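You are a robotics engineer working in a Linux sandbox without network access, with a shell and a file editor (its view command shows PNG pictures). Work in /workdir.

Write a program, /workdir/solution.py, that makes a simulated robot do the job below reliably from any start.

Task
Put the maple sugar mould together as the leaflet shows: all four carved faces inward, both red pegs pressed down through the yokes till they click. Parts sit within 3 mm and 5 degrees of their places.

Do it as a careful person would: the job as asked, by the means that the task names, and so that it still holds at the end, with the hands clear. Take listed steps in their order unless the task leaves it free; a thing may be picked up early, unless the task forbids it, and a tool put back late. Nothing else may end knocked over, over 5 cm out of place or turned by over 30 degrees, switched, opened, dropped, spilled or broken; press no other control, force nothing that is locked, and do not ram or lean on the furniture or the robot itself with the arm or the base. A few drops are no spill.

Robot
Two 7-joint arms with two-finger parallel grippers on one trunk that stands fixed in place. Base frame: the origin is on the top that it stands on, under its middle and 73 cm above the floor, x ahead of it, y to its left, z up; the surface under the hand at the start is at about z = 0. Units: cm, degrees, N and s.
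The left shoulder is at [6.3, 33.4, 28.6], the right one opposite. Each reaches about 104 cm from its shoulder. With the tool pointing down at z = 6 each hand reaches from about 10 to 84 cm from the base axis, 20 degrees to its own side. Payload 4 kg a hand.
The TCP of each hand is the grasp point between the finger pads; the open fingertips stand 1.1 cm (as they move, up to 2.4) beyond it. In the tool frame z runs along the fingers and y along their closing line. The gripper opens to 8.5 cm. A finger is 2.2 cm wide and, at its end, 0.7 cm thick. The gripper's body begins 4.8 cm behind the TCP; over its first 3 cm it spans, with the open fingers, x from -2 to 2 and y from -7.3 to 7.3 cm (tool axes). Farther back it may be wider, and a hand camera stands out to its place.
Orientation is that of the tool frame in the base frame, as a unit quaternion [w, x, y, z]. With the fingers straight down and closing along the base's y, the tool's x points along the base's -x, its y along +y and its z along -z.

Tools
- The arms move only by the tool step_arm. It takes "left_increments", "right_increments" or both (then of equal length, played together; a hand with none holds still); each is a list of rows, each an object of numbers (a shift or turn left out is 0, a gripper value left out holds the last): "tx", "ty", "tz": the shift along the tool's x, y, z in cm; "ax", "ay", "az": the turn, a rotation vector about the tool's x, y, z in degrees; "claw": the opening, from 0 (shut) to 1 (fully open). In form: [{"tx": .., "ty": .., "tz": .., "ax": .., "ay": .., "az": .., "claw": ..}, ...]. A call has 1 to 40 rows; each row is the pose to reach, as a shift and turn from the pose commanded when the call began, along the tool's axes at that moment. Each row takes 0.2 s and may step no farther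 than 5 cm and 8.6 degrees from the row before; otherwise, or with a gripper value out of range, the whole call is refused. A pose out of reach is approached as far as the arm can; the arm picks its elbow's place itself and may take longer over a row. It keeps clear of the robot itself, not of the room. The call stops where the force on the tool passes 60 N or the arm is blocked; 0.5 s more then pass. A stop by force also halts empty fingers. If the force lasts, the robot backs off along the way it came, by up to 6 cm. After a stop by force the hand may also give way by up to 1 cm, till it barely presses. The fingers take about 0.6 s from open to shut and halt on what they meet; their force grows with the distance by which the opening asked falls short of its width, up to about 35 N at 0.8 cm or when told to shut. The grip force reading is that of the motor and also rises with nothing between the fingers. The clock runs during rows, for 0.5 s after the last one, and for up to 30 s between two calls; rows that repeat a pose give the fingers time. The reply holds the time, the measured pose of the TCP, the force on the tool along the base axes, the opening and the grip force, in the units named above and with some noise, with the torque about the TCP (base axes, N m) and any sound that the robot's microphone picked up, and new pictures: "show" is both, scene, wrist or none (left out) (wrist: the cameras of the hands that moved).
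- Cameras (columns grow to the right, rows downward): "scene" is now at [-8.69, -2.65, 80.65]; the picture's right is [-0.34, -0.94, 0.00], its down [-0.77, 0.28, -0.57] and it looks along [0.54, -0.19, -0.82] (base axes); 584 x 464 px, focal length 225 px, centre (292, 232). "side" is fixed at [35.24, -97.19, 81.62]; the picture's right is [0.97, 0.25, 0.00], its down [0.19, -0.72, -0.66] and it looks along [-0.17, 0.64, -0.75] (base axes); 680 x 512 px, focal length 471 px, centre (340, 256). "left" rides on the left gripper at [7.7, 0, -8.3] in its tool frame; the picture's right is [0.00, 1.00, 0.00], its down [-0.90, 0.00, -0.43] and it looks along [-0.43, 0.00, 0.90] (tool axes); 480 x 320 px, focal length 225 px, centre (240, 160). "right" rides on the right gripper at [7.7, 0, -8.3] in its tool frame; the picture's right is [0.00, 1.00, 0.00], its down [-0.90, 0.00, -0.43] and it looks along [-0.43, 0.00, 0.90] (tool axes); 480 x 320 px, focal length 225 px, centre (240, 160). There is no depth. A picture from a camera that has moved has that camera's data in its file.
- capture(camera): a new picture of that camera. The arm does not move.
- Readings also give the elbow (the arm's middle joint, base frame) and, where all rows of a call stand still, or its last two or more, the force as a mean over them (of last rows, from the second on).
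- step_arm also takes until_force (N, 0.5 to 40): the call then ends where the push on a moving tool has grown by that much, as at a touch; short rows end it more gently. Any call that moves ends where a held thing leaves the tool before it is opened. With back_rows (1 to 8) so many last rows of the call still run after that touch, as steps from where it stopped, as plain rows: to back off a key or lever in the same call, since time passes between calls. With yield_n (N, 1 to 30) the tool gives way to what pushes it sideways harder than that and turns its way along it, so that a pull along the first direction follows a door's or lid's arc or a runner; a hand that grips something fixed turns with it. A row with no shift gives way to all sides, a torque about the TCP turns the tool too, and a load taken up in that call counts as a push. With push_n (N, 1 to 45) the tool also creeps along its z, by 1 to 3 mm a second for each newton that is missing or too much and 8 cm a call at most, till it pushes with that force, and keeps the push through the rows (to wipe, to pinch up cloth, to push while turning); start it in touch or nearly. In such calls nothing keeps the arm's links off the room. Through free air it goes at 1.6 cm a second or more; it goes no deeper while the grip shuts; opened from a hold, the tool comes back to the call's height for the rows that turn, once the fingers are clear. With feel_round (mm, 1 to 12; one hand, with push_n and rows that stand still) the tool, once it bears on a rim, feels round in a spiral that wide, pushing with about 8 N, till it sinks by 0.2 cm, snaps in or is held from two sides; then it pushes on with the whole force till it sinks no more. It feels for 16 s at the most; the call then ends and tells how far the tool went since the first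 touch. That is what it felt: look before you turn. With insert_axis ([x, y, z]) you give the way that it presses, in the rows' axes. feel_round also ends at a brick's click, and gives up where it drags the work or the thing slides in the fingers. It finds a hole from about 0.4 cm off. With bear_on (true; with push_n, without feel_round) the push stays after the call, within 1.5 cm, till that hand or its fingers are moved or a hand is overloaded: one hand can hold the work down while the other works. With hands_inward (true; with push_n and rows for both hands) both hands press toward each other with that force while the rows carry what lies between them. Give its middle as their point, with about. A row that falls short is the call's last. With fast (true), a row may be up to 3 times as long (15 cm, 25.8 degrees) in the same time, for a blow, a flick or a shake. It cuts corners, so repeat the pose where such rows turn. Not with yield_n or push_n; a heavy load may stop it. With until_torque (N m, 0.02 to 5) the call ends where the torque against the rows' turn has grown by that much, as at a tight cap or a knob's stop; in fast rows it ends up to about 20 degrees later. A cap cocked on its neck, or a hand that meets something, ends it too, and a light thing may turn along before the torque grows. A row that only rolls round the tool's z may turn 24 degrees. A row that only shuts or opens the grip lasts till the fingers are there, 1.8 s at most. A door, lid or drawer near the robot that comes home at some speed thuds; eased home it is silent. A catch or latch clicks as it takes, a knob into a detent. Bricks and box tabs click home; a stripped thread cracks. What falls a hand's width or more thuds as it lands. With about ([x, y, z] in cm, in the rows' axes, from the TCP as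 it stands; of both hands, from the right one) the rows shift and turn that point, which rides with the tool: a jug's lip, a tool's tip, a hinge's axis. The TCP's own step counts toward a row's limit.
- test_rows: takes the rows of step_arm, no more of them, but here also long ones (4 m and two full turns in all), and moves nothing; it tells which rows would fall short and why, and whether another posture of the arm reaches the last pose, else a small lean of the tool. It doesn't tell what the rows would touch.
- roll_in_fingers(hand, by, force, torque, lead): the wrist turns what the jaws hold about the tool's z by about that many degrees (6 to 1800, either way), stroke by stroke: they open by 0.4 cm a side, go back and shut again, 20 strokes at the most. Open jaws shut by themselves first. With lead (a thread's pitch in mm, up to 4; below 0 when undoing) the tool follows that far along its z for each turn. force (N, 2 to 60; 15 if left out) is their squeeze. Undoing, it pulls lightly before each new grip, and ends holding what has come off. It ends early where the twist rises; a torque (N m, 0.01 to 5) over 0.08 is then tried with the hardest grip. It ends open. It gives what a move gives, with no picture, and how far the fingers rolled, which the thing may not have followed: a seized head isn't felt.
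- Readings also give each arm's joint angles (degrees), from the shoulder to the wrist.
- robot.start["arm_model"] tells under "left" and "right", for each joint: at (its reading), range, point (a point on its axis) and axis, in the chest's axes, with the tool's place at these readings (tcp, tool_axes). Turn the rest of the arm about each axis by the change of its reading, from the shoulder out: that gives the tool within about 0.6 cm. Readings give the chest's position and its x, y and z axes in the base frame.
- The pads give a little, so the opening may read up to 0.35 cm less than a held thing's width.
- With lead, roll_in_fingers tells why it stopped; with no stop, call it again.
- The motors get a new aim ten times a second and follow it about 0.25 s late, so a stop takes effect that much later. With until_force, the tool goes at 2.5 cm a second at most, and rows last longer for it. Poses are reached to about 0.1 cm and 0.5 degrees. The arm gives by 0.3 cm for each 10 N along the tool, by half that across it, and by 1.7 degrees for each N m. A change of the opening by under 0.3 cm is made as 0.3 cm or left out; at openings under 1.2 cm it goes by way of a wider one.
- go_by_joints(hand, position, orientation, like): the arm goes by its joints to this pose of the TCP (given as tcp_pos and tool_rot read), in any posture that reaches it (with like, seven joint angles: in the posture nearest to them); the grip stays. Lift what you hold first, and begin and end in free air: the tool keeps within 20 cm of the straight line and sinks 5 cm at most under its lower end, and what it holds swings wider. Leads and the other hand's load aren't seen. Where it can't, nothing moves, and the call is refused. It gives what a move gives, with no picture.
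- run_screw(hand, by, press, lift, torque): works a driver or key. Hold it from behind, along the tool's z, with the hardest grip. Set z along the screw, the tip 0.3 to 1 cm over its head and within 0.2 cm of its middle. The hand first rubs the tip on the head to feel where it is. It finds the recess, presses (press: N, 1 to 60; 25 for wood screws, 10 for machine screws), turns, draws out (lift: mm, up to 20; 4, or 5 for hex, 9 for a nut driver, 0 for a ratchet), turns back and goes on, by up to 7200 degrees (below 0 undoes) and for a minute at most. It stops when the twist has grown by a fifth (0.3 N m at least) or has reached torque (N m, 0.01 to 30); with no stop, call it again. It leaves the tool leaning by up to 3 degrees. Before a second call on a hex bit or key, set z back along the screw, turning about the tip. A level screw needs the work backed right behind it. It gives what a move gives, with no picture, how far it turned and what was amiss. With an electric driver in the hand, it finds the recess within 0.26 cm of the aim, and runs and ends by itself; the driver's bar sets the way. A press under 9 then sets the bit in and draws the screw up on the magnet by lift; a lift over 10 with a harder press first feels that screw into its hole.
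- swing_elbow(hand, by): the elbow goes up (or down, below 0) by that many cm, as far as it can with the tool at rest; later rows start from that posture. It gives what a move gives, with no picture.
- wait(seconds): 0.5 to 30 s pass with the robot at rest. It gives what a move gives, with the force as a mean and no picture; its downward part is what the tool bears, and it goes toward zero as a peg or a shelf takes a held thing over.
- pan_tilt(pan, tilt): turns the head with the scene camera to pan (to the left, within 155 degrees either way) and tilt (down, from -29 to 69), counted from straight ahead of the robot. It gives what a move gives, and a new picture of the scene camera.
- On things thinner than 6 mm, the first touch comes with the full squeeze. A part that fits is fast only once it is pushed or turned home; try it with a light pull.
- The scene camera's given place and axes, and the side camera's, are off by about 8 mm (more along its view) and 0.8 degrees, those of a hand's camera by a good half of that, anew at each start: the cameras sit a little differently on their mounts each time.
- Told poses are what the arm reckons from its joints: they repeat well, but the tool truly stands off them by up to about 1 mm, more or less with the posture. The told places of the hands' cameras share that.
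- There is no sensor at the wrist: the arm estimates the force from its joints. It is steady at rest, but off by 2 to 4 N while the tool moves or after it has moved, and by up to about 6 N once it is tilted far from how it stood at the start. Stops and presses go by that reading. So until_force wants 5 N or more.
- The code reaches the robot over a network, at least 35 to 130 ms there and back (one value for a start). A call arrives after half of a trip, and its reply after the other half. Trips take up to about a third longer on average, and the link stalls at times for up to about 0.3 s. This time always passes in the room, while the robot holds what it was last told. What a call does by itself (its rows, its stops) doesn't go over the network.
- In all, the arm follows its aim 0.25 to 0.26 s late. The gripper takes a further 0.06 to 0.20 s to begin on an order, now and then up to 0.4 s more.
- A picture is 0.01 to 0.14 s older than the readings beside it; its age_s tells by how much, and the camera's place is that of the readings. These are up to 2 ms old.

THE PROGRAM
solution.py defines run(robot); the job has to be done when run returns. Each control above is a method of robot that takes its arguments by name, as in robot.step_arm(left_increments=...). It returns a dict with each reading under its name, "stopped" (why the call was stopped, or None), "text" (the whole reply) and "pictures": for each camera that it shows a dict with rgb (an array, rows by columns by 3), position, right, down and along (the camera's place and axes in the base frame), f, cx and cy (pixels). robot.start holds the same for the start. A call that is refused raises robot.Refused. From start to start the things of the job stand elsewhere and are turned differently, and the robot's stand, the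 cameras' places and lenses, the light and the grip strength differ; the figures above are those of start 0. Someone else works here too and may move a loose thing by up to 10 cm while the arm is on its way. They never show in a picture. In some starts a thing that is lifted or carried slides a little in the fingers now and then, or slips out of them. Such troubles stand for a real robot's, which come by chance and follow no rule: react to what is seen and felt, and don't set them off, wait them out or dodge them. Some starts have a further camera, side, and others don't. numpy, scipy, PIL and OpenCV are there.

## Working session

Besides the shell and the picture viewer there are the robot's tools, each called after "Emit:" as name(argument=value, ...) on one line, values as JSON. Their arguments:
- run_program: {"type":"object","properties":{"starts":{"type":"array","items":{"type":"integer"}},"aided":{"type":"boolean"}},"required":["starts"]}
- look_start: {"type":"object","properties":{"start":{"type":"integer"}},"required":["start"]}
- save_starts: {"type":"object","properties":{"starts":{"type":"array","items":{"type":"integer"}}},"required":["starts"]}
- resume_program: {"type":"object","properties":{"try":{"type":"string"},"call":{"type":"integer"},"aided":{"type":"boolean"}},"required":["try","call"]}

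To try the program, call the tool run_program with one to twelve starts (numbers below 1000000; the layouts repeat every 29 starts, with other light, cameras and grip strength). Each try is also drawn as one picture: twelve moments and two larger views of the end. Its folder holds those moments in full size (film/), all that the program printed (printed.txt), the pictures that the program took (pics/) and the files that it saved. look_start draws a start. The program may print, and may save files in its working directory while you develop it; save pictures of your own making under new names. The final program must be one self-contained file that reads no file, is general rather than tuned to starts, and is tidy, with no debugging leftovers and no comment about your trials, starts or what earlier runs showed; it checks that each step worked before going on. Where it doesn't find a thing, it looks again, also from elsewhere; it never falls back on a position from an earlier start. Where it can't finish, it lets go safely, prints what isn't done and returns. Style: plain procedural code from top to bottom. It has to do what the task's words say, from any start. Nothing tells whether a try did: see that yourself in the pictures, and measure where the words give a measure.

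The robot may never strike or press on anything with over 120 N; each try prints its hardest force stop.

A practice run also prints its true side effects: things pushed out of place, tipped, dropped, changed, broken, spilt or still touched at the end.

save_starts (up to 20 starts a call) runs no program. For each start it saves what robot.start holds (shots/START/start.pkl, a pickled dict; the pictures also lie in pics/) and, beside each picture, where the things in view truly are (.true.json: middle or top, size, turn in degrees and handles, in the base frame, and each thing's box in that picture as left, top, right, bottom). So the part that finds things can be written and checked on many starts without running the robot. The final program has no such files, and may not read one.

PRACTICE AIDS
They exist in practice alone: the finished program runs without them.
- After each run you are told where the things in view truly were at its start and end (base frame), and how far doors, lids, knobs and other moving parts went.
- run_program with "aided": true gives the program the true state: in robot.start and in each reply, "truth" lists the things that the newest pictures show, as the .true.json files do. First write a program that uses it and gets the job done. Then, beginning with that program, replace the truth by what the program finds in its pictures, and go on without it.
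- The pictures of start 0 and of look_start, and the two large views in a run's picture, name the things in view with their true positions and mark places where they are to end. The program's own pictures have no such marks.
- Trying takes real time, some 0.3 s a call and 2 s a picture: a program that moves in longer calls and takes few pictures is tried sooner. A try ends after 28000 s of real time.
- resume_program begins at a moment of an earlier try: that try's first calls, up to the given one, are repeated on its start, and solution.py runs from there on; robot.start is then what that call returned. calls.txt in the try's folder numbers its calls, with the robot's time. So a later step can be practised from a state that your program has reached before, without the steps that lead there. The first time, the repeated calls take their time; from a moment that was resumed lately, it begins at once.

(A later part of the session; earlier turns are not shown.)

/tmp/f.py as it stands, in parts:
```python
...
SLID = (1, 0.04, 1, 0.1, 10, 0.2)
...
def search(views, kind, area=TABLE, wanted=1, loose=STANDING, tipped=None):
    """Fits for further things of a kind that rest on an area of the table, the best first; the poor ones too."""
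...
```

View /tmp/a.png

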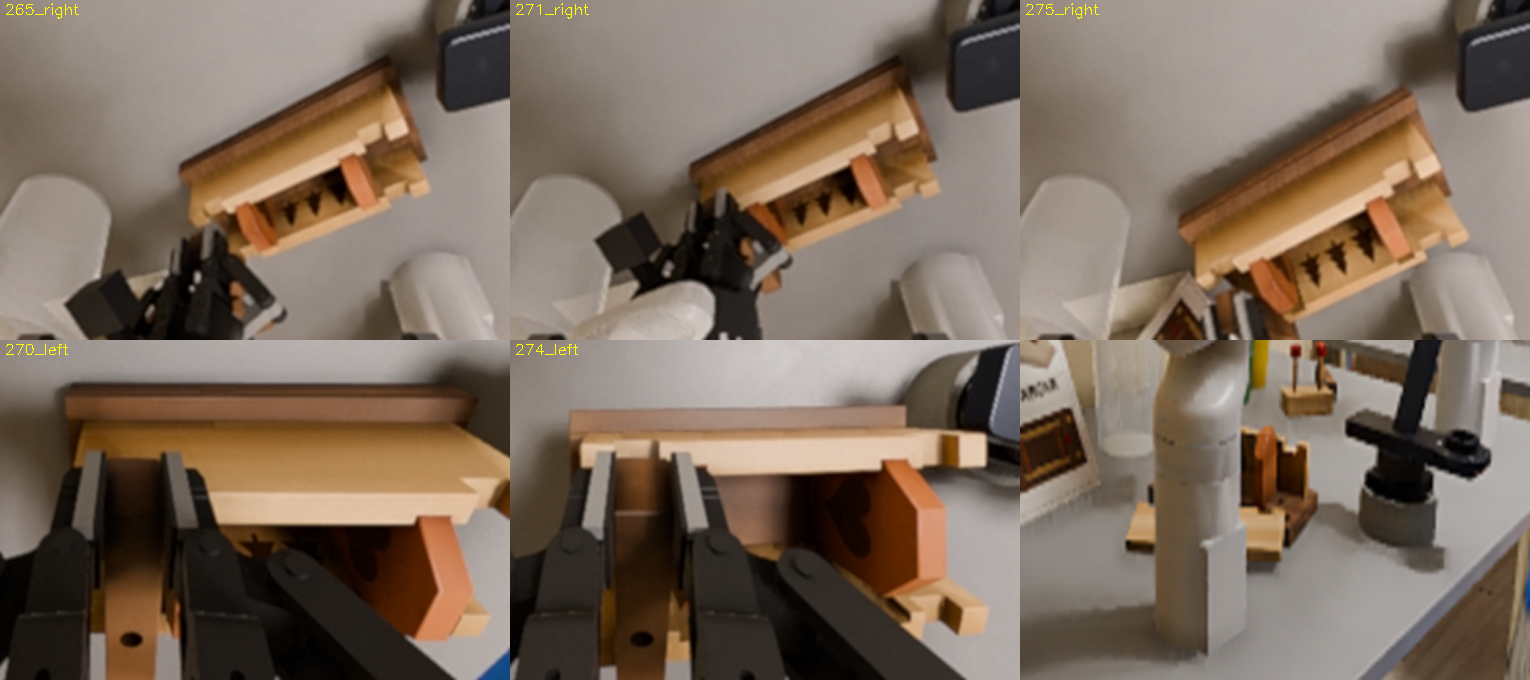

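```bash
cd /workdir; export OMP_NUM_THREADS=1; python3 - <<'E'
import glob,re,numpy as np
for f in sorted(glob.glob('runs/01[5-9]*/log.txt')+glob.glob('runs/02*/log.txt')):
    L=open(f).read().split('\n'); kind=None; E=[]
    for l in L:
        m=re.search(r'\] plan (\w+)',l)
        if m: kind=m[1]
        if '] picked' in l: E.append(None)
        m=re.match(r'\[(\d+) \d+s\] (held|SLID) \[(.*)\] (\S+) (\S+) (\S+) (\d+)',l)
        if m: E.append((m[1],m[2],kind,np.array(m[3].split(),float),float(m[4]),float(m[5]),float(m[6])))
    for i,e in enumerate(E):
        if e and e[1]=='SLID':
            far=np.hypot(e[3][0],e[3][2])+abs(e[3][4])/57*dict(side=10,end=6,yoke=11,peg=9)[e[2]]
            if far>1.2:
                nx=E[i+1] if i+1<len(E) else None
                print(f.split('/')[1][:3],f.split('/')[1][9:],e[0],e[2],e[3][[0,2,4]].round(1),f'far {far:.1f} m {e[4]:.2f} m0 {e[5]:.2f} n {e[6]:.0f} adv {e[4]-e[5]-.06-.05*far:+.2f}','->',(nx[1],nx[3][[0,2,4]].round(1).tolist(),nx[4]) if nx else None)
E
```

```text
015 0 77 side [-0.   1.5 -1.4] far 1.8 m 0.83 m0 0.38 n 536 adv +0.30 -> ('held', [-0.0, 0.1, -0.1], 0.84)
015 11 146 end [-0.   1.1  1.3] far 1.3 m 0.64 m0 0.37 n 192 adv +0.15 -> None
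015 11 476 yoke [-0.2 -0.1  6.1] far 1.4 m 0.80 m0 0.28 n 186 adv +0.39 -> ('held', [-0.0, 0.0, -0.2], 0.798)
015 11 487 yoke [ 0.2  0.1 -6.9] far 1.5 m 0.69 m0 0.32 n 133 adv +0.23 -> ('held', [0.0, -0.0, -0.2], 0.749)
015 20 873 yoke [ 0.3 -0.1 -6.4] far 1.5 m 0.74 m0 0.26 n 162 adv +0.35 -> ('held', [-0.0, 0.0, -0.3], 0.758)
016 13 307 yoke [ 0.2 -0.2 -6.7] far 1.6 m 0.81 m0 0.34 n 246 adv +0.33 -> ('held', [0.0, -0.0, -0.1], 0.836)
016 27 263 yoke [ 0.2 -0.1 -7.2] far 1.5 m 0.75 m0 0.21 n 244 adv +0.40 -> ('held', [0.0, -0.0, -0.0], 0.728)
017 19 437 yoke [0.3 1.6 1. ] far 1.8 m 0.75 m0 0.08 n 237 adv +0.52 -> ('held', [0.0, 0.1, -0.3], 0.736)
017 19 508 peg [-0.6  1.2  1.2] far 1.5 m 0.64 m0 0.58 n 163 adv -0.07 -> ('held', [-0.1, 0.1, 1.0], 0.56)
017 19 574 peg [ 0.6 -0.5 -5.8] far 1.7 m 0.63 m0 0.56 n 130 adv -0.08 -> ('SLID', [-0.7, 1.0, 0.1], 0.676)
017 19 577 peg [-0.7  1.   0.1] far 1.3 m 0.68 m0 0.57 n 143 adv -0.02 -> ('SLID', [0.1, -0.5, 3.2], 0.649)
017 19 743 peg [-0.5  0.5  4. ] far 1.4 m 0.58 m0 0.51 n 194 adv -0.06 -> ('held', [0.1, -0.1, -1.0], 0.63)
017 26 371 yoke [-0.3  0.1  7.6] far 1.8 m 0.82 m0 0.39 n 248 adv +0.28 -> ('held', [-0.0, 0.0, 0.2], 0.815)
017 3 85 side [-0.   1.5  0.3] far 1.6 m 0.59 m0 0.45 n 617 adv +0.00 -> ('SLID', [-0.0, 0.5, 0.6], 0.781)
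018 101 469 yoke [ 0.1  0.  -7.1] far 1.5 m 0.66 m0 0.00 n 106 adv +0.53 -> ('held', [-0.1, 0.1, -0.2], 0.677)
018 103 83 side [ 0.4  0.5 -5. ] far 1.5 m 0.83 m0 0.83 n 362 adv -0.14 -> ('held', [0.0, 0.0, -0.4], 0.838)
018 105 185 side [-1.1  1.2  0. ] far 1.6 m 0.85 m0 0.49 n 416 adv +0.22 -> ('held', [-0.0, -0.0, -0.1], 0.866)
018 108 325 yoke [0.1 1.8 1.4] far 2.1 m 0.84 m0 0.27 n 297 adv +0.41 -> ('held', [-0.0, 0.0, 0.5], 0.853)
018 108 658 peg [-0.4  0.1 11.5] far 2.3 m 0.65 m0 0.38 n 88 adv +0.10 -> ('held', [0.0, -0.1, -0.2], 0.678)
018 111 412 yoke [-0.3  0.   7. ] far 1.6 m 0.78 m0 0.33 n 174 adv +0.31 -> ('held', [0.0, -0.0, 0.0], 0.792)
019 112 86 side [ 0.4  1.5 -2.2] far 1.9 m 0.52 m0 0.33 n 614 adv +0.03 -> ('SLID', [0.0, 0.7, 0.5], 0.865)
019 117 463 peg [-0.7  1.1 -0.5] far 1.3 m 0.53 m0 0.47 n 167 adv -0.07 -> ('SLID', [0.3, -0.8, 3.5], 0.561)
019 117 466 peg [ 0.3 -0.8  3.5] far 1.4 m 0.56 m0 0.48 n 164 adv -0.05 -> ('SLID', [-0.6, 1.1, -0.4], 0.521)
019 117 469 peg [-0.6  1.1 -0.4] far 1.3 m 0.52 m0 0.45 n 180 adv -0.05 -> ('SLID', [0.9, -1.3, -2.1], 0.503)
019 117 474 peg [ 0.9 -1.3 -2.1] far 1.9 m 0.50 m0 0.00 n 159 adv +0.35 -> ('SLID', [0.1, 0.1, -6.0], 0.527)
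019 117 480 peg [-0.1 -0.1  6.6] far 1.2 m 0.64 m0 0.45 n 165 adv +0.07 -> None
019 118 520 yoke [ 0.2  0.2 -7.7] far 1.8 m 0.63 m0 0.26 n 69 adv +0.23 -> ('held', [0.0, -0.0, 0.1], 0.717)
019 119 350 yoke [ 0.2  0.1 -6.2] far 1.4 m 0.61 m0 0.00 n 80 adv +0.48 -> ('held', [0.1, -0.1, 0.1], 0.588)
019 121 444 yoke [-0.2  0.1  5.9] far 1.4 m 0.63 m0 0.33 n 241 adv +0.17 -> ('held', [-0.0, 0.0, 0.1], 0.661)
019 122 77 side [ 0.8  1.3 -4.6] far 2.3 m 0.46 m0 0.22 n 478 adv +0.06 -> ('SLID', [-0.1, 0.4, 4.2], 0.762)
024 200 336 yoke [-0.3  0.1  7.8] far 1.8 m 0.70 m0 0.43 n 255 adv +0.12 -> ('held', [-0.0, -0.0, 0.3], 0.685)
024 202 1055 yoke [-0.3  0.   6.9] far 1.6 m 0.78 m0 0.32 n 229 adv +0.32 -> ('held', [-0.0, 0.0, 0.2], 0.807)
024 202 1123 peg [ 0.4 -0.2 -8. ] far 1.7 m 0.55 m0 0.42 n 173 adv -0.00 -> None
024 202 1300 peg [ 0.2  0.2 -9.1] far 1.7 m 0.76 m0 0.41 n 173 adv +0.21 -> ('held', [-0.1, 0.1, 0.9], 0.711)
024 206 261 yoke [ 0.3 -0.  -7.1] far 1.7 m 0.81 m0 0.39 n 151 adv +0.27 -> ('held', [0.0, -0.0, -0.1], 0.797)
024 209 291 yoke [ 0.3  0.1 -6.5] far 1.5 m 0.80 m0 0.54 n 202 adv +0.12 -> ('held', [0.0, -0.0, 0.1], 0.757)
024 211 219 yoke [ 0.4 -0.  -6.1] far 1.6 m 0.76 m0 0.26 n 164 adv +0.36 -> ('held', [-0.0, 0.0, -0.2], 0.806)
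024 211 263 yoke [ 0.2  0.1 -6.4] far 1.5 m 0.75 m0 0.30 n 160 adv +0.31 -> ('held', [0.0, -0.0, -0.2], 0.74)
025 212 345 yoke [ 0.2 -0.1 -5.2] far 1.2 m 0.68 m0 0.00 n 104 adv +0.56 -> ('held', [-0.1, 0.0, 0.0], 0.674)
025 213 270 yoke [ 0.3 -0.  -6.3] far 1.5 m 0.80 m0 0.42 n 105 adv +0.24 -> ('held', [0.0, -0.0, -0.1], 0.793)
025 214 178 end [ 0.6  1.8 -0.2] far 1.9 m 0.81 m0 0.51 n 274 adv +0.14 -> ('held', [0.0, -0.0, -0.1], 0.771)
025 214 261 yoke [ 0.3  0.1 -6.9] far 1.7 m 0.77 m0 0.35 n 160 adv +0.28 -> ('held', [-0.0, 0.0, -0.1], 0.791)
025 215 228 yoke [-0.3  0.1  7. ] far 1.6 m 0.76 m0 0.23 n 224 adv +0.38 -> ('held', [0.0, 0.0, -0.4], 0.726)
025 217 697 yoke [ 0.2 -0.  -6.3] far 1.4 m 0.74 m0 0.36 n 195 adv +0.25 -> ('held', [-0.0, -0.0, -0.6], 0.798)
025 221 140 end [ 0.2  2.  -0.6] far 2.1 m 0.65 m0 0.39 n 231 adv +0.09 -> ('held', [-0.0, 0.1, 0.1], 0.687)
026 224 224 yoke [-0.3  0.   7.3] far 1.7 m 0.79 m0 0.33 n 232 adv +0.32 -> ('held', [-0.0, 0.0, 0.2], 0.799)
026 226 219 yoke [-0.3  0.2  7.7] far 1.8 m 0.82 m0 0.32 n 242 adv +0.36 -> ('held', [0.0, 0.0, -0.5], 0.816)
026 226 277 yoke [ 0.2 -0.1 -5.8] far 1.3 m 0.80 m0 0.24 n 193 adv +0.43 -> ('held', [0.0, -0.0, 0.1], 0.829)
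026 228 311 yoke [-0.3  0.1  7.7] far 1.8 m 0.73 m0 0.38 n 275 adv +0.20 -> ('held', [-0.0, 0.0, 0.2], 0.794)
026 233 75 side [ 0.   1.2 -0.2] far 1.2 m 0.81 m0 0.30 n 429 adv +0.39 -> ('held', [0.0, 0.0, 0.0], 0.868)
```

```bash
cd /workdir; ls; ls src dev runs | head -100; wc -l src/*.py solution.py
```

```text
dev
pics
runs
shots
solution.py
src
start0
dev:
build.sh
case.py
devtail.py
drops.py
e1.py
e2.py
e3.py
e4.py
ed.py
ev.sh
ev2.sh
evalt.py
fa.sh
fake.py
fall.py
fallen.py
fb.py
final.py
flip.py
i.py
kin.py
kin2.py
lg.sh
lib0.py
lst.py
lying.py
m1.png
m2.png
m3.png
m4.png
meas.pkl
meas.py
mkcases.py
mont.py
odd.py
off.py
offset.py
ov.py
pl.py
replay.py
resume.py
see.py
stats.py
strip.py
tile.py
tum.py
ys.py

runs:
003_start0
004_start13
005_start1
005_start16
005_start17
005_start2
005_start25
005_start9
006_start27
006_start4
006_start5
006_start8
007_start11
007_start24
007_start4
007_start7
008_start11
008_start2
008_start24
008_start27
008_start6
008_start7
009_start11
009_start2
009_start24
009_start27
010_start0
010_start1
010_start2
010_start24
010_start27
010_start3
011_start1
011_start10
011_start12
011_start14
011_start15
011_start24
011_start4
011_start5
011_start6
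011_start7
011_start8
011_start9
012_start14
012_start16
012_start17
012_start18
012_start19
012_start20
    68 src/1_head.py
   166 src/2_shapes.py
   370 src/3_arm.py
   536 src/4_vision.py
   383 src/5_look.py
   255 src/6_plan.py
   407 src/7_work.py
  2158 solution.py
  4343 total
```

```bash
cd /workdir; cat src/7_work.py
```

```text
# ---------------------------------------------------------------- taking a part


def true_tool(view, wanted):
    """The pose to ask for so that the tool comes to the wanted one, going by what a fit made of this view."""
    return tool_pose(view["hand"]) @ inverse(view_tool(view)) @ wanted


def step_down_to(hand, target):
    """The arm ignores very small changes of its aim, so each aim is reached from a little above."""
    return move(hand, raised(target, 0.4), target, stride=0.6, until_force=14)


def come_above(hand, posture):
    """Takes a hand to where its work begins, by way of its parking place if need be."""
    arrived = make_room(hand) and travel(hand, posture)
    if arrived is None:
        arrived = park(hand) and travel(hand, posture)
    STATE["no way"] = arrived is None
    return arrived


def check_around(view):
    """Tells whether the loose things in a picture still stand where they did."""
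    things = [thing for thing in loose_ones(*LOOSE, "tumbler") if gap(eye(view), thing["pose"])[0] < 42]
    before = [thing["pose"] for thing in things]
    fit([dict(view)], [(thing, NUDGED) for thing in things], (4, 3, 2))
    for thing, frame in zip(things, before):
        thing["pose"] = frame
    note("around", [(t["kind"], round(t["match"], 2), int(t["count"])) for t in things if t["count"] > 60])
    return is_as_known(things, 0.25)


def refit(view, thing, spread=NUDGED):
    """Brings a loose part's pose up to date; tells whether it is still about where it was, unless it is hidden."""
    fit([view], [(thing, spread)], (6, 4, 3, 2, 1.5))
    note("refit", thing["kind"], twist(thing["pose"]), thing["match"], thing["count"])
    least = 0.45 if thing["kind"] == "peg" else 0.6
    return thing["count"] < 20 or thing["match"] > 0.28 and is_as_known([thing], least)


def is_held(thing):
    return width(thing["hand"]) > thing["width"] - 0.6


def pick(thing, grip):
    """Takes a part and lifts it clear of everything; tells whether it is in the hand."""
    hand, (thing["pose"], posture, rise, opening) = grip["hand"], grip["stops"][0]
    set_opening(hand, opening)
    if not come_above(hand, posture):
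        return False
    view = look(hand)
    if not (refit(view, thing) and check_around(view)):
        return False
    for height in (4, 0):
        stops = [true_tool(view, backed(thing["pose"] @ grip["tool"], height + more)) for more in (1.5, 0)]
        if not move(hand, *stops, stride=0.6, until_force=10):
            return False
        view = look(hand)
        if not refit(view, thing, SETTLED) and (height or thing["match"] < 0.2):
            return False
    set_opening(hand, 0)
    off = twist(inverse(view_tool(view)) @ thing["pose"] @ grip["tool"])
    note("picked", off, width(hand))
    if abs(width(hand) - grip["width"]) > 0.45:
        set_opening(hand, opening)
        return False
    held = pose(off[:3] * [1, 0, 1], off[3:] * [0, 1, 0]) @ inverse(grip["tool"])
    thing.update(hand=hand, gripped=held, held=held, width=grip["width"])
    start = tool_pose(hand)
    if move(hand, backed(start, 4), stride=0.6):
        move(hand, backed(start, rise), stride=1.5)
    return is_held(thing)


def find_slide(views, thing):
    """Finds whether a part has slid or turned between the pads."""
    pads = pose((0, 0, fingertip(thing["width"]) - 0.7))

    def fit_from(x, z, angle):
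        thing["held"] = pads @ pose((x, 0, z), (0, angle, 0)) @ inverse(pads) @ thing["gripped"]
        fit([dict(view, told=view["told"] @ view["jitter"], jitter=np.eye(4)) for view in views], [(thing, SLID)])
        is_free = not is_in_mould(apply(pose_in(views[0], thing), SHAPES[thing["kind"]]["skin"]))
        return is_free * thing["match"] * thing["count"] / (thing["count"] + 30), thing["held"]

    lengthwise = thing["gripped"][[0, 2], SHAPES[thing["kind"]]["size"].argmax()]
    fits = [fit_from(0, 0, 0)]
    if thing["match"] < 0.72:
        fits += [fit_from(*start) for start in grid((-0.6, 0, 0.6), (-0.6, 0, 0.6, 1.2), range(-18, 19, 6))]
    if max(merit for merit, _ in fits) < 0.5:
        fits += [fit_from(*start) for start in grid((-1.2, -0.4, 0.4, 1.2), (0, 0.8, 1.6, 2.4), range(-32, 33, 8))]
        fits += [fit_from(*far * lengthwise, angle) for far, angle in grid(np.arange(-4.8, 5, 0.4), (-5, 0, 5))]
    merit, held = max(fits, key=lambda entry: entry[0] + 0.06 * (entry is fits[0]))
    slide = twist(held @ inverse(thing["gripped"]))
    slid = merit > 0.45 and farthest(thing["kind"], held, thing["gripped"]) > 0.2
    note("SLID" if slid else "held", slide, merit, fits[0][0], thing["count"], len(fits))
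    if slid:
        thing["gripped"] = pose(slide[:3] * [1, 0, 1], slide[3:] * [0, 1, 0]) @ thing["gripped"]
    thing["held"] = thing["gripped"]


def look_at_held(thing):
    """Pictures of a held part by the working hand and, if there is one, by the watching hand."""
    views = [look(thing["hand"])]
    if thing["watched"]:
        views.append(dict(look(other_hand(thing["hand"])), partner=views[0]))
    return views


def let_go(thing, opening, rise):
    """Opens the fingers a little and takes the hand straight up."""
    hand = thing["hand"]
    thing.update(pose=tool_pose(hand) @ thing["held"], hand=None, misses=0)
    set_opening(hand, opening)
    start = tool_pose(hand)
    return move(hand, raised(start, 2.5), stride=0.6) and move(hand, raised(start, rise), stride=1.5)


def put_down(thing, grip):
    """Sets a held part on the table; tells whether it stands there as meant."""
    hand, (frame, posture, rise, opening) = thing["hand"], grip["stops"][-1]
    if not (come_above(hand, posture) and is_held(thing)):
        return False
    thing["watched"] = watch(thing, rise)
    views = look_at_held(thing)
    if not (is_held(thing) and check_around(views[0])):
        return False
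    find_slide(views, thing)
    target = frame @ inverse(thing["held"])
    for _ in range(2):
        if is_held(thing) and tool_pose(hand)[2, 3] > target[2, 3] + 0.6 \
                and move(hand, raised(target, 1), stride=0.6, until_force=8):
            move(hand, raised(target, -0.2), stride=0.1, until_force=6)
    note("put down", tool_pose(hand)[2, 3] - target[2, 3])
    if not is_held(thing) or tool_pose(hand)[2, 3] > target[2, 3] + 4:
        return False
    let_go(thing, opening, rise)
    thing["pose"] = frame
    return refit(look(hand), thing)


def push_clear(part):
    """Pushes a part that can't be taken where it lies to where there is more room; tells whether there was a way."""
    plan = plan_push(part)
    if not plan:
        return False
    hand, tool, posture, shift, on_top = plan
    note("PUSH", hand, twist(tool), shift, on_top)
    STATE["trying"] = [(hand, tool)]
    STATE["cramped"].append(middle_of(part))
    set_opening(hand, 0)
    if come_above(hand, posture) and refit(look(hand), part) and move(hand, raised(tool, 1), stride=0.6, until_force=8):
        touched = not move(hand, raised(tool, -0.6 * on_top), stride=0.15, until_force=6)
        if touched == on_top:
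            start = raised(tool_pose(hand), -0.3 * on_top)
            move(hand, start, pose(shift) @ start, stride=0.4, until_force=15 + 10 * on_top)
            note("pushed", tool_pose(hand)[:3, 3] - tool[:3, 3], force(hand))
            move(hand, pose(-0.5 * unit(shift) + [0, 0, on_top]) @ tool_pose(hand))
    return True


# ---------------------------------------------------------------- putting a part in its place

# How high above its place a part first has to fit between the others.
ENTRY = {"side": 0.8, "end": 5.8, "yoke": 1.0, "peg": 7.7}
# A part that stands no higher than this above its place is caught by it, and settles when it is let go.
ENGAGED = {"side": 0.4, "end": 0.7, "yoke": 0.68, "peg": 0.5}
# Changes of the aim for one try after another: along the part's x and y, and about its z.
TRIES = [(0, 0, 0), (0.08, 0, 0), (-0.08, 0, 0), (0, 0.07, 0), (0, -0.07, 0), (0.04, 0, 0.6), (-0.04, 0, -0.6),
         (0.1, 0.08, 0), (-0.1, -0.08, 0), (0.1, -0.08, 0), (-0.1, 0.08, 0), (0.18, 0, 0), (-0.18, 0, 0)]


def seat_for(kind, goal):
    """Where a part has to enter, going by how the parts that take it stand."""
    if kind == "side":
        return goal
    if kind == "peg":
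        holes = [apply(yoke["pose"], (0, 0, 3)) for yoke in of_kind("yoke")]
        hole = min(holes, key=lambda hole: np.linalg.norm(hole - goal[:3, 3]))
        return pose((*(hole - goal[:3, 3])[:2], 0)) @ goal
    slots = []
    for side in of_kind("side"):
        along = apply(inverse(base_pose() @ side["place"]), goal[:3, 3])[0]
        slots.append(apply(inverse(goal) @ side["pose"], (along, 0, 6.6)))
    (x, y, _), (length, skew, _) = (slots[0] + slots[1]) / 2, slots[0] - slots[1]
    return goal @ pose((x, y, 0), (0, 0, np.degrees(np.arctan(skew / length))))


def look_at_work(thing, may_slide=True):
    """The working hand's picture after a fit; None if the part or the mould is no longer there."""
    if not is_held(thing):
        return None
    views = look_at_held(thing)
    if may_slide:
        follow_base(views)
        find_slide(views, thing)
    thing["held"] = thing["gripped"]
    fit_mould(views, [(thing, WATCHED if thing["watched"] else FIRM)])
    note("mould", [(round(t["match"], 2), int(t["count"])) for t in of_kind("base") + placed_parts() + [thing]], twist(thing["held"] @ inverse(thing["gripped"])))
    others = [part for part in placed_parts() if part["kind"] != "peg"]
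    is_met = thing["count"] < SEEN or thing["match"] > 0.35
    return views[0] if is_met and is_as_known(of_kind("base"), 0.4) and is_as_known(others, 0.25) else None


def feel_in(thing, height):
    """Slides a part to and fro on the rim that it has met, with the tool at this height, so that it can sink in.

    All but a peg go only along their y and about their z, which doesn't rock the sides in their grooves.
    """
    hand, phases = thing["hand"], np.radians(np.arange(0, 361, 10))
    frame = raised(tool_pose(hand), height - tool_pose(hand)[2, 3]) @ thing["held"]
    along, across, turn = (0.2, 0.2, 0) if thing["kind"] == "peg" else (0, 0.2, 1.2)
    stops = [frame @ pose((x, y, 0), (0, 0, yaw)) @ inverse(thing["held"])
             for x, y, yaw in np.sin(phases[:, None] * [4, 3, 1]) * [along, across, turn]]
    return move(hand, *stops, until_force=20)


def put_in(thing, grip, place):
    """Lowers a held part into its place and lets go; tells whether it sits there."""
    hand, kind, (goal, posture, rise, opening) = thing["hand"], thing["kind"], grip["stops"][-1]
    goal = inverse(base_pose()) @ goal
    entry = ENTRY[kind] - PROUD * (kind == "peg")
    if not (come_above(hand, posture) and is_held(thing)):
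        return False
    thing["watched"] = watch(thing, rise)
    thing["misses"] += 1
    view = look_at_work(thing)
    for number, (x, y, yaw) in enumerate(TRIES):
        for height in (1.6, 0.9)[number > 0:] + (0.5,):
            if not view:
                return False
            wanted = seat_for(kind, base_pose() @ goal) @ pose((x, y, entry + height), (0, 0, yaw))
            note("miss", twist(inverse(view_tool(view) @ thing["held"]) @ wanted))
            target = true_tool(view, wanted @ inverse(thing["held"]))
            view = step_down_to(hand, target) and (look_at_work(thing) if height > 0.5 else view)
        start = tool_pose(hand)
        note("last", twist(inverse(start @ thing["held"]) @ target @ thing["held"]))
        if not view:
            return False
        entered = move(hand, raised(start, -1.0), stride=0.1, until_force=7)
        if not entered and is_held(thing) and feel_in(thing, min(tool_pose(hand)[2, 3] - 0.1, start[2, 3] - 0.65)):
            note("felt", tool_pose(hand)[2, 3] - start[2, 3], force(hand))
            entered = move(hand, raised(start, -1.1), stride=0.1, until_force=6)
        if entered:
            move(hand, raised(start, -0.6 - entry), stride=0.25, until_force=8)
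        view = look_at_work(thing, may_slide=start[2, 3] - tool_pose(hand)[2, 3] < 2)
        if not view:
            return False
        off = inverse(base_pose() @ goal) @ view_tool(view) @ thing["held"]
        lift = (apply(off, SHAPES[kind]["skin"]) - SHAPES[kind]["skin"])[:, 2]
        note("down", number, twist(off), lift.max(), force(hand))
        if np.abs(lift).max() < ENGAGED[kind]:
            break
        view = move(hand, raised(start, 1.2), stride=0.5) and look_at_work(thing)
    else:
        return False
    let_go(thing, opening, rise)
    thing["place"] = place
    refind_mould([look(each) for each in HANDS if each == hand or thing["watched"]])
    return thing["place"] is place


def press(peg):
    """Presses a peg down with the shut fingertips. One that won't click has missed its hole, and loses its place."""
    options = touches(apply(base_pose() @ peg["place"], (0, 0, 9.5)), thing_obstacles([peg]), 7)
    if not options:
        return
    _, hand, tool, posture = options[0]
    STATE["trying"] = [(hand, tool)]
    tool = inverse(base_pose()) @ tool
    set_opening(hand, 0)
    if not come_above(hand, posture):
        return
    view = look(hand)
    follow_base([view])
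    if not is_as_known(of_kind("base"), 0.5):
        return
    home = true_tool(view, base_pose() @ tool)
    step_down_to(hand, raised(home, 1.6))
    for preload, stir in ((0, 0), (0, 0.15), (0.4, 0.3)):
        move(hand, raised(home, -0.3), stride=0.1, until_force=6)
        note("touch", tool_pose(hand)[2, 3] - home[2, 3], force(hand))
        if stir:
            touch = raised(tool_pose(hand), -0.1)
            move(hand, *(pose(stir * way) @ touch for way in np.tile(around(8), (2, 1))), raised(touch, -preload))
        move(hand, raised(tool_pose(hand), -2.4), stride=0.1, until_force=38)
        height = tool_pose(hand)[2, 3] - home[2, 3]
        is_heard = any(sound in STATE["reading"]["text"] for sound in ("snap", "click"))
        peg["clicked"] = is_heard or stir > 0 and abs(height) < 0.2
        note("pressed", height, force(hand), peg["clicked"])
        move(hand, raised(home, 1.2), stride=0.5)
        if peg["clicked"]:
            break
    move(hand, raised(home, 7))
    if not peg["clicked"] and 0.4 < height < 1.4:
        peg.update(pose=raised(base_pose() @ peg["place"], height), place=None)


# ---------------------------------------------------------------- the job

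MOST_STEPS, MOST_FAILURES = 120, 20


def next_step():
    """Does the next thing that the mould needs; tells whether that went as meant."""
    for peg in placed_parts():
        if peg["kind"] == "peg" and not peg["clicked"] and not held_parts():
            press(peg)
            if peg["place"] is not None:
                return peg["clicked"]
    kind = next(kind for kind in PLACES if free_places(kind))
    for part in loose_ones(kind):
        if not part["faced"]:
            find_carving(part)
    fallen = [part for part in loose_ones(*PLACES) if is_fallen(part) and (part["kind"] == kind or is_on_mould(part))]
    fallen.sort(key=lambda part: -middle_of(part)[2])
    for parts in [held_parts()] if held_parts() else [[part] for part in fallen] + [loose_ones(kind)]:
        plan = plan_move(kind, parts, ROOMY)
        if not plan and any(push_clear(part) for part in parts if not part["hand"]):
            return False
        if not plan: note("NO PLAN", kind)
        plan = plan or plan_move(kind, parts, BRUSHING)
        if plan:
            break
    else:
        return False
    part, grip, place = plan
    note("plan", kind, grip["hand"], grip["cost"], twist(grip["tool"]), "stage" if place is None else "mould", twist(grip["stops"][-1][0]))
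    STATE["trying"] = [(grip["hand"], stop[0] @ grip["tool"]) for stop in grip["stops"]]
    if not (part["hand"] or pick(part, grip)):
        return False
    if place is not None:
        return put_in(part, grip, place)
    is_suspect = part["misses"] >= 2 or part["kind"] != kind
    return put_down(part, grip) and not is_suspect


def back_off():
    """After a failure: notes where it was and what fell, and takes the hands up from among the things."""
    STATE["shunned"] += STATE["trying"]
    hands = [hand for hand, _ in STATE["trying"][:1]]
    spots = STATE["spots"]
    nearby = (spots[-1] if spots else base_pose()[:3, 3]) + 8 * around(5)[2 * len(spots) % 5]
    spots.append(np.r_[tool_pose(hands[0])[:2, 3], 0] if hands else nearby)
    forget([part for part in held_parts() if not is_held(part)])
    for hand in hands:
        move(hand, raised(tool_pose(hand), max(0, 21 - tool_pose(hand)[2, 3])), stride=1.5)


def is_done():
    return not any(map(free_places, PLACES)) and all(peg["clicked"] for peg in of_kind("peg"))


def work():
    """Goes step by step, and looks at everything anew after each failure."""
    sure, failures = False, 0
    for _ in range(MOST_STEPS):
        STATE.update({"trying": [], "no way": False})
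        if not sure:
            sure = find_everything()
            failures += not sure
        elif is_done():
            refind_mould(look_round(base_pose()[:3, 3], 34))
            if is_done():
                return
            back_off()
            sure = False
        elif not next_step():
            note("FAILED")
            back_off()
            failures += 0.25 if STATE["no way"] else 1
            is_over_mould = held_parts() and np.linalg.norm(STATE["spots"][-1] - base_pose()[:3, 3]) < 14
            sure = STATE["no way"] or is_over_mould and refind_mould([look(hand) for hand in HANDS])
        if failures > STOP_AFTER:
            return


def clear_hands():
    """Sets down what is still held, on a free spot or else right below, and parks both hands."""
    for part in held_parts():
        hand, grip = part["hand"], move_anywhere(part)
        if grip:
            put_down(part, grip)
        if part["hand"]:
            drop = lowest(part["kind"], tool_pose(hand) @ part["held"])
            move(hand, raised(tool_pose(hand), -drop), stride=0.5, until_force=6)
            let_go(part, part["width"] + ROOMY[0], CARRY)
    for hand in HANDS:
        make_room(hand)


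def run(robot):
    get_ready(robot)
    for stage in (work, clear_hands):
        try:
            stage()
        except robot.Refused as refusal:
            print("The robot refused a move:", refusal)
    for kind in PLACES:
        if free_places(kind):
            print(f"Not done: {len(free_places(kind))} of the 2 {kind}s not in place.")
    if not all(peg["clicked"] for peg in placed_parts() if peg["kind"] == "peg"):
        print("Not done: a peg has not clicked.")
    if is_done():
        print("The mould is together.")
```

```bash
cd /workdir; cat src/1_head.py src/2_shapes.py
```

```text
"""Puts the maple sugar mould together: sides, ends, yokes and pegs, in the leaflet's order.

Lengths are in cm and angles in degrees. A pose is a 4 x 4 matrix in the base frame.
Everything is found with the two hand cameras, by fitting the edges of known shapes.
"""
import functools
import itertools

import cv2
import numpy as np
from scipy import fft, ndimage
from scipy.spatial import cKDTree
from scipy.spatial.transform import Rotation

HANDS = ("left", "right")
STATE = {}


# ---------------------------------------------------------------- poses

def pose(shift=(0, 0, 0), turn=(0, 0, 0)):
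    """A pose from a shift and a rotation vector."""
    frame = np.eye(4)
    frame[:3, :3] = Rotation.from_rotvec(turn, degrees=True).as_matrix()
    frame[:3, 3] = shift
    return frame


def twist(frame):
    """The shift and the rotation vector of a pose, as six numbers."""
    return np.r_[frame[:3, 3], Rotation.from_matrix(frame[:3, :3]).as_rotvec(degrees=True)]


def inverse(frame):
    return np.linalg.inv(frame)


def apply(frame, points):
    return np.asarray(points, float) @ frame[:3, :3].T + frame[:3, 3]


def raised(frame, height):
    return pose((0, 0, height)) @ frame


def gap(first, second):
    """How far two poses are apart: distance and angle."""
    change = twist(inverse(first) @ second)
    return np.linalg.norm(change[:3]), np.linalg.norm(change[3:])


def pointing_down(place, yaw, tilt=0.0):
    """A tool pose with the camera looking toward yaw and the fingers tilted that way."""
    return pose(place, (0, 0, yaw)) @ pose(turn=(0, 180 - tilt, 0))


def heading(way):
    return np.degrees(np.arctan2(way[1], way[0]))


def grid(*axes):
    return np.array(list(itertools.product(*axes)), float)


def unit(vectors):
    return vectors / np.maximum(np.linalg.norm(vectors, axis=-1, keepdims=True), 1e-9)


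# ---------------------------------------------------------------- shapes
# Each shape stands on its own z = 0. Carved faces look along their own -y.

def box(x, y, z):
    """A convex solid is a list of planes: outward normal and distance."""
    return np.c_[np.r_[np.eye(3), -np.eye(3)], [x[1], y[1], z[1], -x[0], -y[0], -z[0]]]


def loop(corners):
    corners = [tuple(corner) for corner in corners]
    return list(zip(corners, corners[1:] + corners[:1]))


def oblong(x, y, z):
    return loop([(x[0], y[0], z), (x[1], y[0], z), (x[1], y[1], z), (x[0], y[1], z)])


def around(count):
    angles = np.arange(count) * 2 * np.pi / count
    return np.c_[np.cos(angles), np.sin(angles), np.zeros(count)]


def ring(centre, radius):
    count = 16 if radius < 0.5 else 40
    return loop(centre + around(count) * radius * (1 + 3.3 / count ** 2))


def cone(low, high, low_radius, high_radius):
    slope = (high_radius - low_radius) / (high - low)
    walls = np.c_[around(12)[:, :2], np.full(12, -slope), np.full(12, 0.96 * (low_radius - slope * low))]
    return np.r_[walls, [[0, 0, 1, high], [0, 0, -1, -low]]]


def is_hidden(points, origin, solids):
    """Tells for each point whether a solid stands between it and an eye at this origin."""
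    height = np.einsum("nk,spk->nsp", points, solids[..., :3]) - solids[..., 3] + 0.02
    climb = np.einsum("nk,spk->nsp", origin - points, solids[..., :3]) + 1e-9
    share = -height / climb
    return (np.where(climb < 0, share, 0).max(axis=2) < np.where(climb > 0, share, 1).min(axis=2)).any(axis=1)


def is_inside(points, solids, depth=0.0):
    return (np.einsum("nk,spk->nsp", points, solids[..., :3]) < solids[..., 3] - depth).all(axis=2).any(axis=1)


def along_edges(edges, spacing):
    """Points on edges, with each one's direction and the number of its edge."""
    points, ways, numbers = [], [], []
    for number, (first, second) in enumerate(np.array(edges, float)):
        count = max(1, int(np.linalg.norm(second - first) / spacing))
        points.append(first + np.arange(1, count + 1)[:, None] / (count + 1) * (second - first))
        ways.append(np.tile(unit(second - first), (count, 1)))
        numbers.append(np.full(count, number))
    return np.concatenate(points), np.concatenate(ways), np.concatenate(numbers)


def shape(size, edges, solids, cones=(), bulk=None, spacing=0.2):
    size = np.array(size, float)
    solids = list(solids) + [cone(*numbers) for numbers in cones]
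    planes = max(map(len, solids))
    solids = np.array([np.resize(solid, (planes, 4)) for solid in solids])
    body = grid(*(np.linspace(-1, 1, int(length / 1.2) + 2) * length / 2 for length in size)) + [0, 0, size[2] / 2]
    skin = along_edges(edges, 1.0)[0]
    return {"size": size, "edges": along_edges(edges, spacing), "solids": solids, "cones": cones,
            "skin": np.r_[skin, body[is_inside(body, solids, -0.01)]],
            "bulk": bulk or [(pose((0, 0, size[2] / 2)), size / 2, 0)]}


def base_shape():
    edges = oblong((-11, 11), (-5.5, 5.5), 2.2) + oblong((-11, 11), (-5.5, 5.5), 0)
    solids = [box((-11, 11), (-5.5, 5.5), (0, 1.4)), box((-11, 11), (-2.6, 2.6), (0, 2.2))]
    for s in (1, -1):
        edges += ring((7.5 * s, 0, 2.2), 0.44)
        edges += oblong((-10.05, 10.05), (2.6 * s, 4.2 * s), 2.2) + oblong((-10.05, 10.05), (2.6 * s, 4.2 * s), 1.4)
        solids += [box((-11, 11), sorted((4.2 * s, 5.5 * s)), (0, 2.2)),
                   box(sorted((10.05 * s, 11 * s)), (-5.5, 5.5), (0, 2.2))]
    return shape((22, 11, 2.2), edges, solids, spacing=0.3)


def side_shape():
    half_top = [(6.45, 0.75), (6.45, -0.75), (5.75, -0.75), (5.75, -0.25), (4.25, -0.25), (4.25, -0.75)]
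    edges = loop([(x, y, 6.6) for x, y in half_top] + [(-x, y, 6.6) for x, y in half_top[::-1]])
    edges += oblong((-10, 10), (-0.75, 0.75), 0)
    solids = [box((-4.25, 4.25), (-0.75, 0.75), (0, 6.6)), box((-6.45, 6.45), (-0.25, 0.75), (0, 6.6))]
    for s in (1, -1):
        edges += oblong((8.55 * s, 10 * s), (-0.75, 0.75), 6.6) + oblong((6.45 * s, 8.55 * s), (-0.75, 0.75), 5.6)
        edges += [((x * s, y, low), (x * s, y, 6.6))
                  for x, low in ((10, 0.3), (8.55, 5.6), (6.45, 5.6)) for y in (0.75, -0.75)]
        edges += [((x * s, -0.75, 0.3), (x * s, -0.75, 6.6)) for x in (4.25, 5.75)]
        solids += [box(sorted((a * s, b * s)), (-0.75, 0.75), (0, top))
                   for a, b, top in ((5.75, 6.45, 6.6), (5.75, 10, 5.6), (8.55, 10, 6.6))]
    return shape((20, 1.5, 6.6), edges, solids)


def end_shape():
    corners = [(-3.1, 0), (-3.1, 5.8), (-1.4, 7.8), (1.4, 7.8), (3.1, 5.8), (3.1, 0)]
    edges = [edge for y in (0.7, -0.7) for edge in loop([(x, y, z) for x, z in corners])]
    edges += [((x, -0.7, z), (x, 0.7, z)) for x, z in corners]
    slope = unit(np.array([2.0, 0, 1.7]))
    slopes = [[s * slope[0], 0, slope[2], slope @ (3.1, 0, 5.8)] for s in (1, -1)]
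    return shape((6.2, 1.4, 7.8), edges, [np.r_[box((-3.1, 3.1), (-0.7, 0.7), (0, 7.8)), slopes]],
                 bulk=[(pose((0, 0, top / 2)), np.array([x, 0.7, top / 2]), 0)
                       for x, top in ((3.1, 6.1), (2.7, 6.7), (2.2, 7.3), (1.7, 7.8))])


def yoke_shape():
    half = [(5.6, 3), (5.6, 0), (4.2, 0), (4.2, 1), (2.6, 1), (2.6, 0)]
    corners = half + [(-x, z) for x, z in half[::-1]]
    edges = [edge for y in (1, -1) for edge in loop([(x, y, z) for x, z in corners])]
    edges += [((x, -1, z), (x, 1, z)) for x, z in corners] + ring((0, 0, 3), 0.44) + ring((0, 0, 0), 0.44)
    solids = [box(x, (-1, 1), (low, 3))
              for x, low in (((-5.6, 5.6), 1), ((-2.6, 2.6), 0), ((4.2, 5.6), 0), ((-5.6, -4.2), 0))]
    return shape((11.2, 2, 3), edges, solids)


def peg_shape():
    edges = ring((0, 0, 9.5), 0.7) + ring((0, 0, 9.2), 1.0) + ring((0, 0, 7.7), 1.0) + ring((0, 0, 0.12), 0.27)
    bulk = [(pose((0, 0, 8.6)), np.array([0, 0, 0.9]), 1.0), (pose((0, 0, 3.85)), np.array([0, 0, 3.85]), 0.4)]
    return shape((2, 2, 9.5), edges, [], [(0.35, 7.7, 0.4, 0.4), (7.7, 9.2, 1.0, 1.0)], bulk)


def block_shape():
    edges = oblong((-4.5, 4.5), (-2.2, 2.2), 3.2) + oblong((-4.5, 4.5), (-2.2, 2.2), 0)
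    edges += [((x, y, 0), (x, y, 3.2)) for x in (-4.5, 4.5) for y in (-2.2, 2.2)]
    return shape((9, 4.4, 3.2), edges, [box((-4.5, 4.5), (-2.2, 2.2), (0, 3.2))], spacing=0.3)


def vessel_shape(height, foot, rim, spout=0.0):
    bulk = [(pose((0, 0, height * (low + high) / 2)), np.array([0, 0, height * (high - low) / 2]),
             foot + (rim - foot) * high + more) for low, high, more in ((0, 0.3, 0), (0.3, 0.7, 0), (0.7, 1, spout))]
    edges = ring((0, 0, height), rim) + ring((0, 0, 0), foot)
    return shape((2 * rim, 2 * rim, height), edges, [], [(0, height, foot, rim)], bulk, 0.5)


def leaflet_shape():
    """A sheet that faces its own -y and leans back on a stand; its dark plan of the mould helps to find it."""
    lean, length = pose((0, -9.6, 0.2), (-30, 0, 0)), 30.3
    edges = loop(apply(lean, [(-21, 0, 0), (21, 0, 0), (21, 0, length), (-21, 0, length)]))
    edges += 3 * loop(apply(lean, [(5.8, 0, 3.1), (19.5, 0, 3.1), (19.5, 0, 10.2), (5.8, 0, 10.2)]))
    front = -lean[:3, 1]
    wedge = np.r_[box((-21, 21), (-9.6, 5.6), (-1, 26.5)), [[*front, front @ lean[:3, 3]]]]
    bulk = [(lean @ pose((0, 5, length / 2)), np.array([21, 5, length / 2]), 0),
            (pose((0, 5, 10)), np.array([21.0, 5, 10]), 0)]
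    return shape((42, 19.3, 26.5), edges, [wedge], bulk=bulk, spacing=1.0)


SHAPES = {"base": base_shape(), "side": side_shape(), "end": end_shape(), "yoke": yoke_shape(),
          "peg": peg_shape(), "block": block_shape(), "tumbler": vessel_shape(10.5, 2.7, 3.6),
          "pitcher": vessel_shape(19, 5.0, 6.2, 1.5), "leaflet": leaflet_shape()}


def farthest(kind, first, second):
    """How far a point of a shape moves at the most between two poses."""
    skin = SHAPES[kind]["skin"]
    return np.linalg.norm(apply(first, skin) - apply(second, skin), axis=1).max()


# A peg: the height of its head's middle, its shaft's width, and how high it stands in its place till it is pressed.
HEAD, SHAFT, PROUD = 8.6, 0.8, 0.6

# Where the parts belong, in the base's own frame and in the order of the work.
PLACES = {"side": [pose((0, 3.4, 1.4)), pose((0, -3.4, 1.4), (0, 0, 180))],
          "end": [pose((5, 0, 2.2), (0, 0, -90)), pose((-5, 0, 2.2), (0, 0, 90))],
          "yoke": [pose((x, 0, 6), (0, 0, 90)) for x in (7.5, -7.5)],
          "peg": [pose((x, 0, 1.3)) for x in (7.5, -7.5)]}
```

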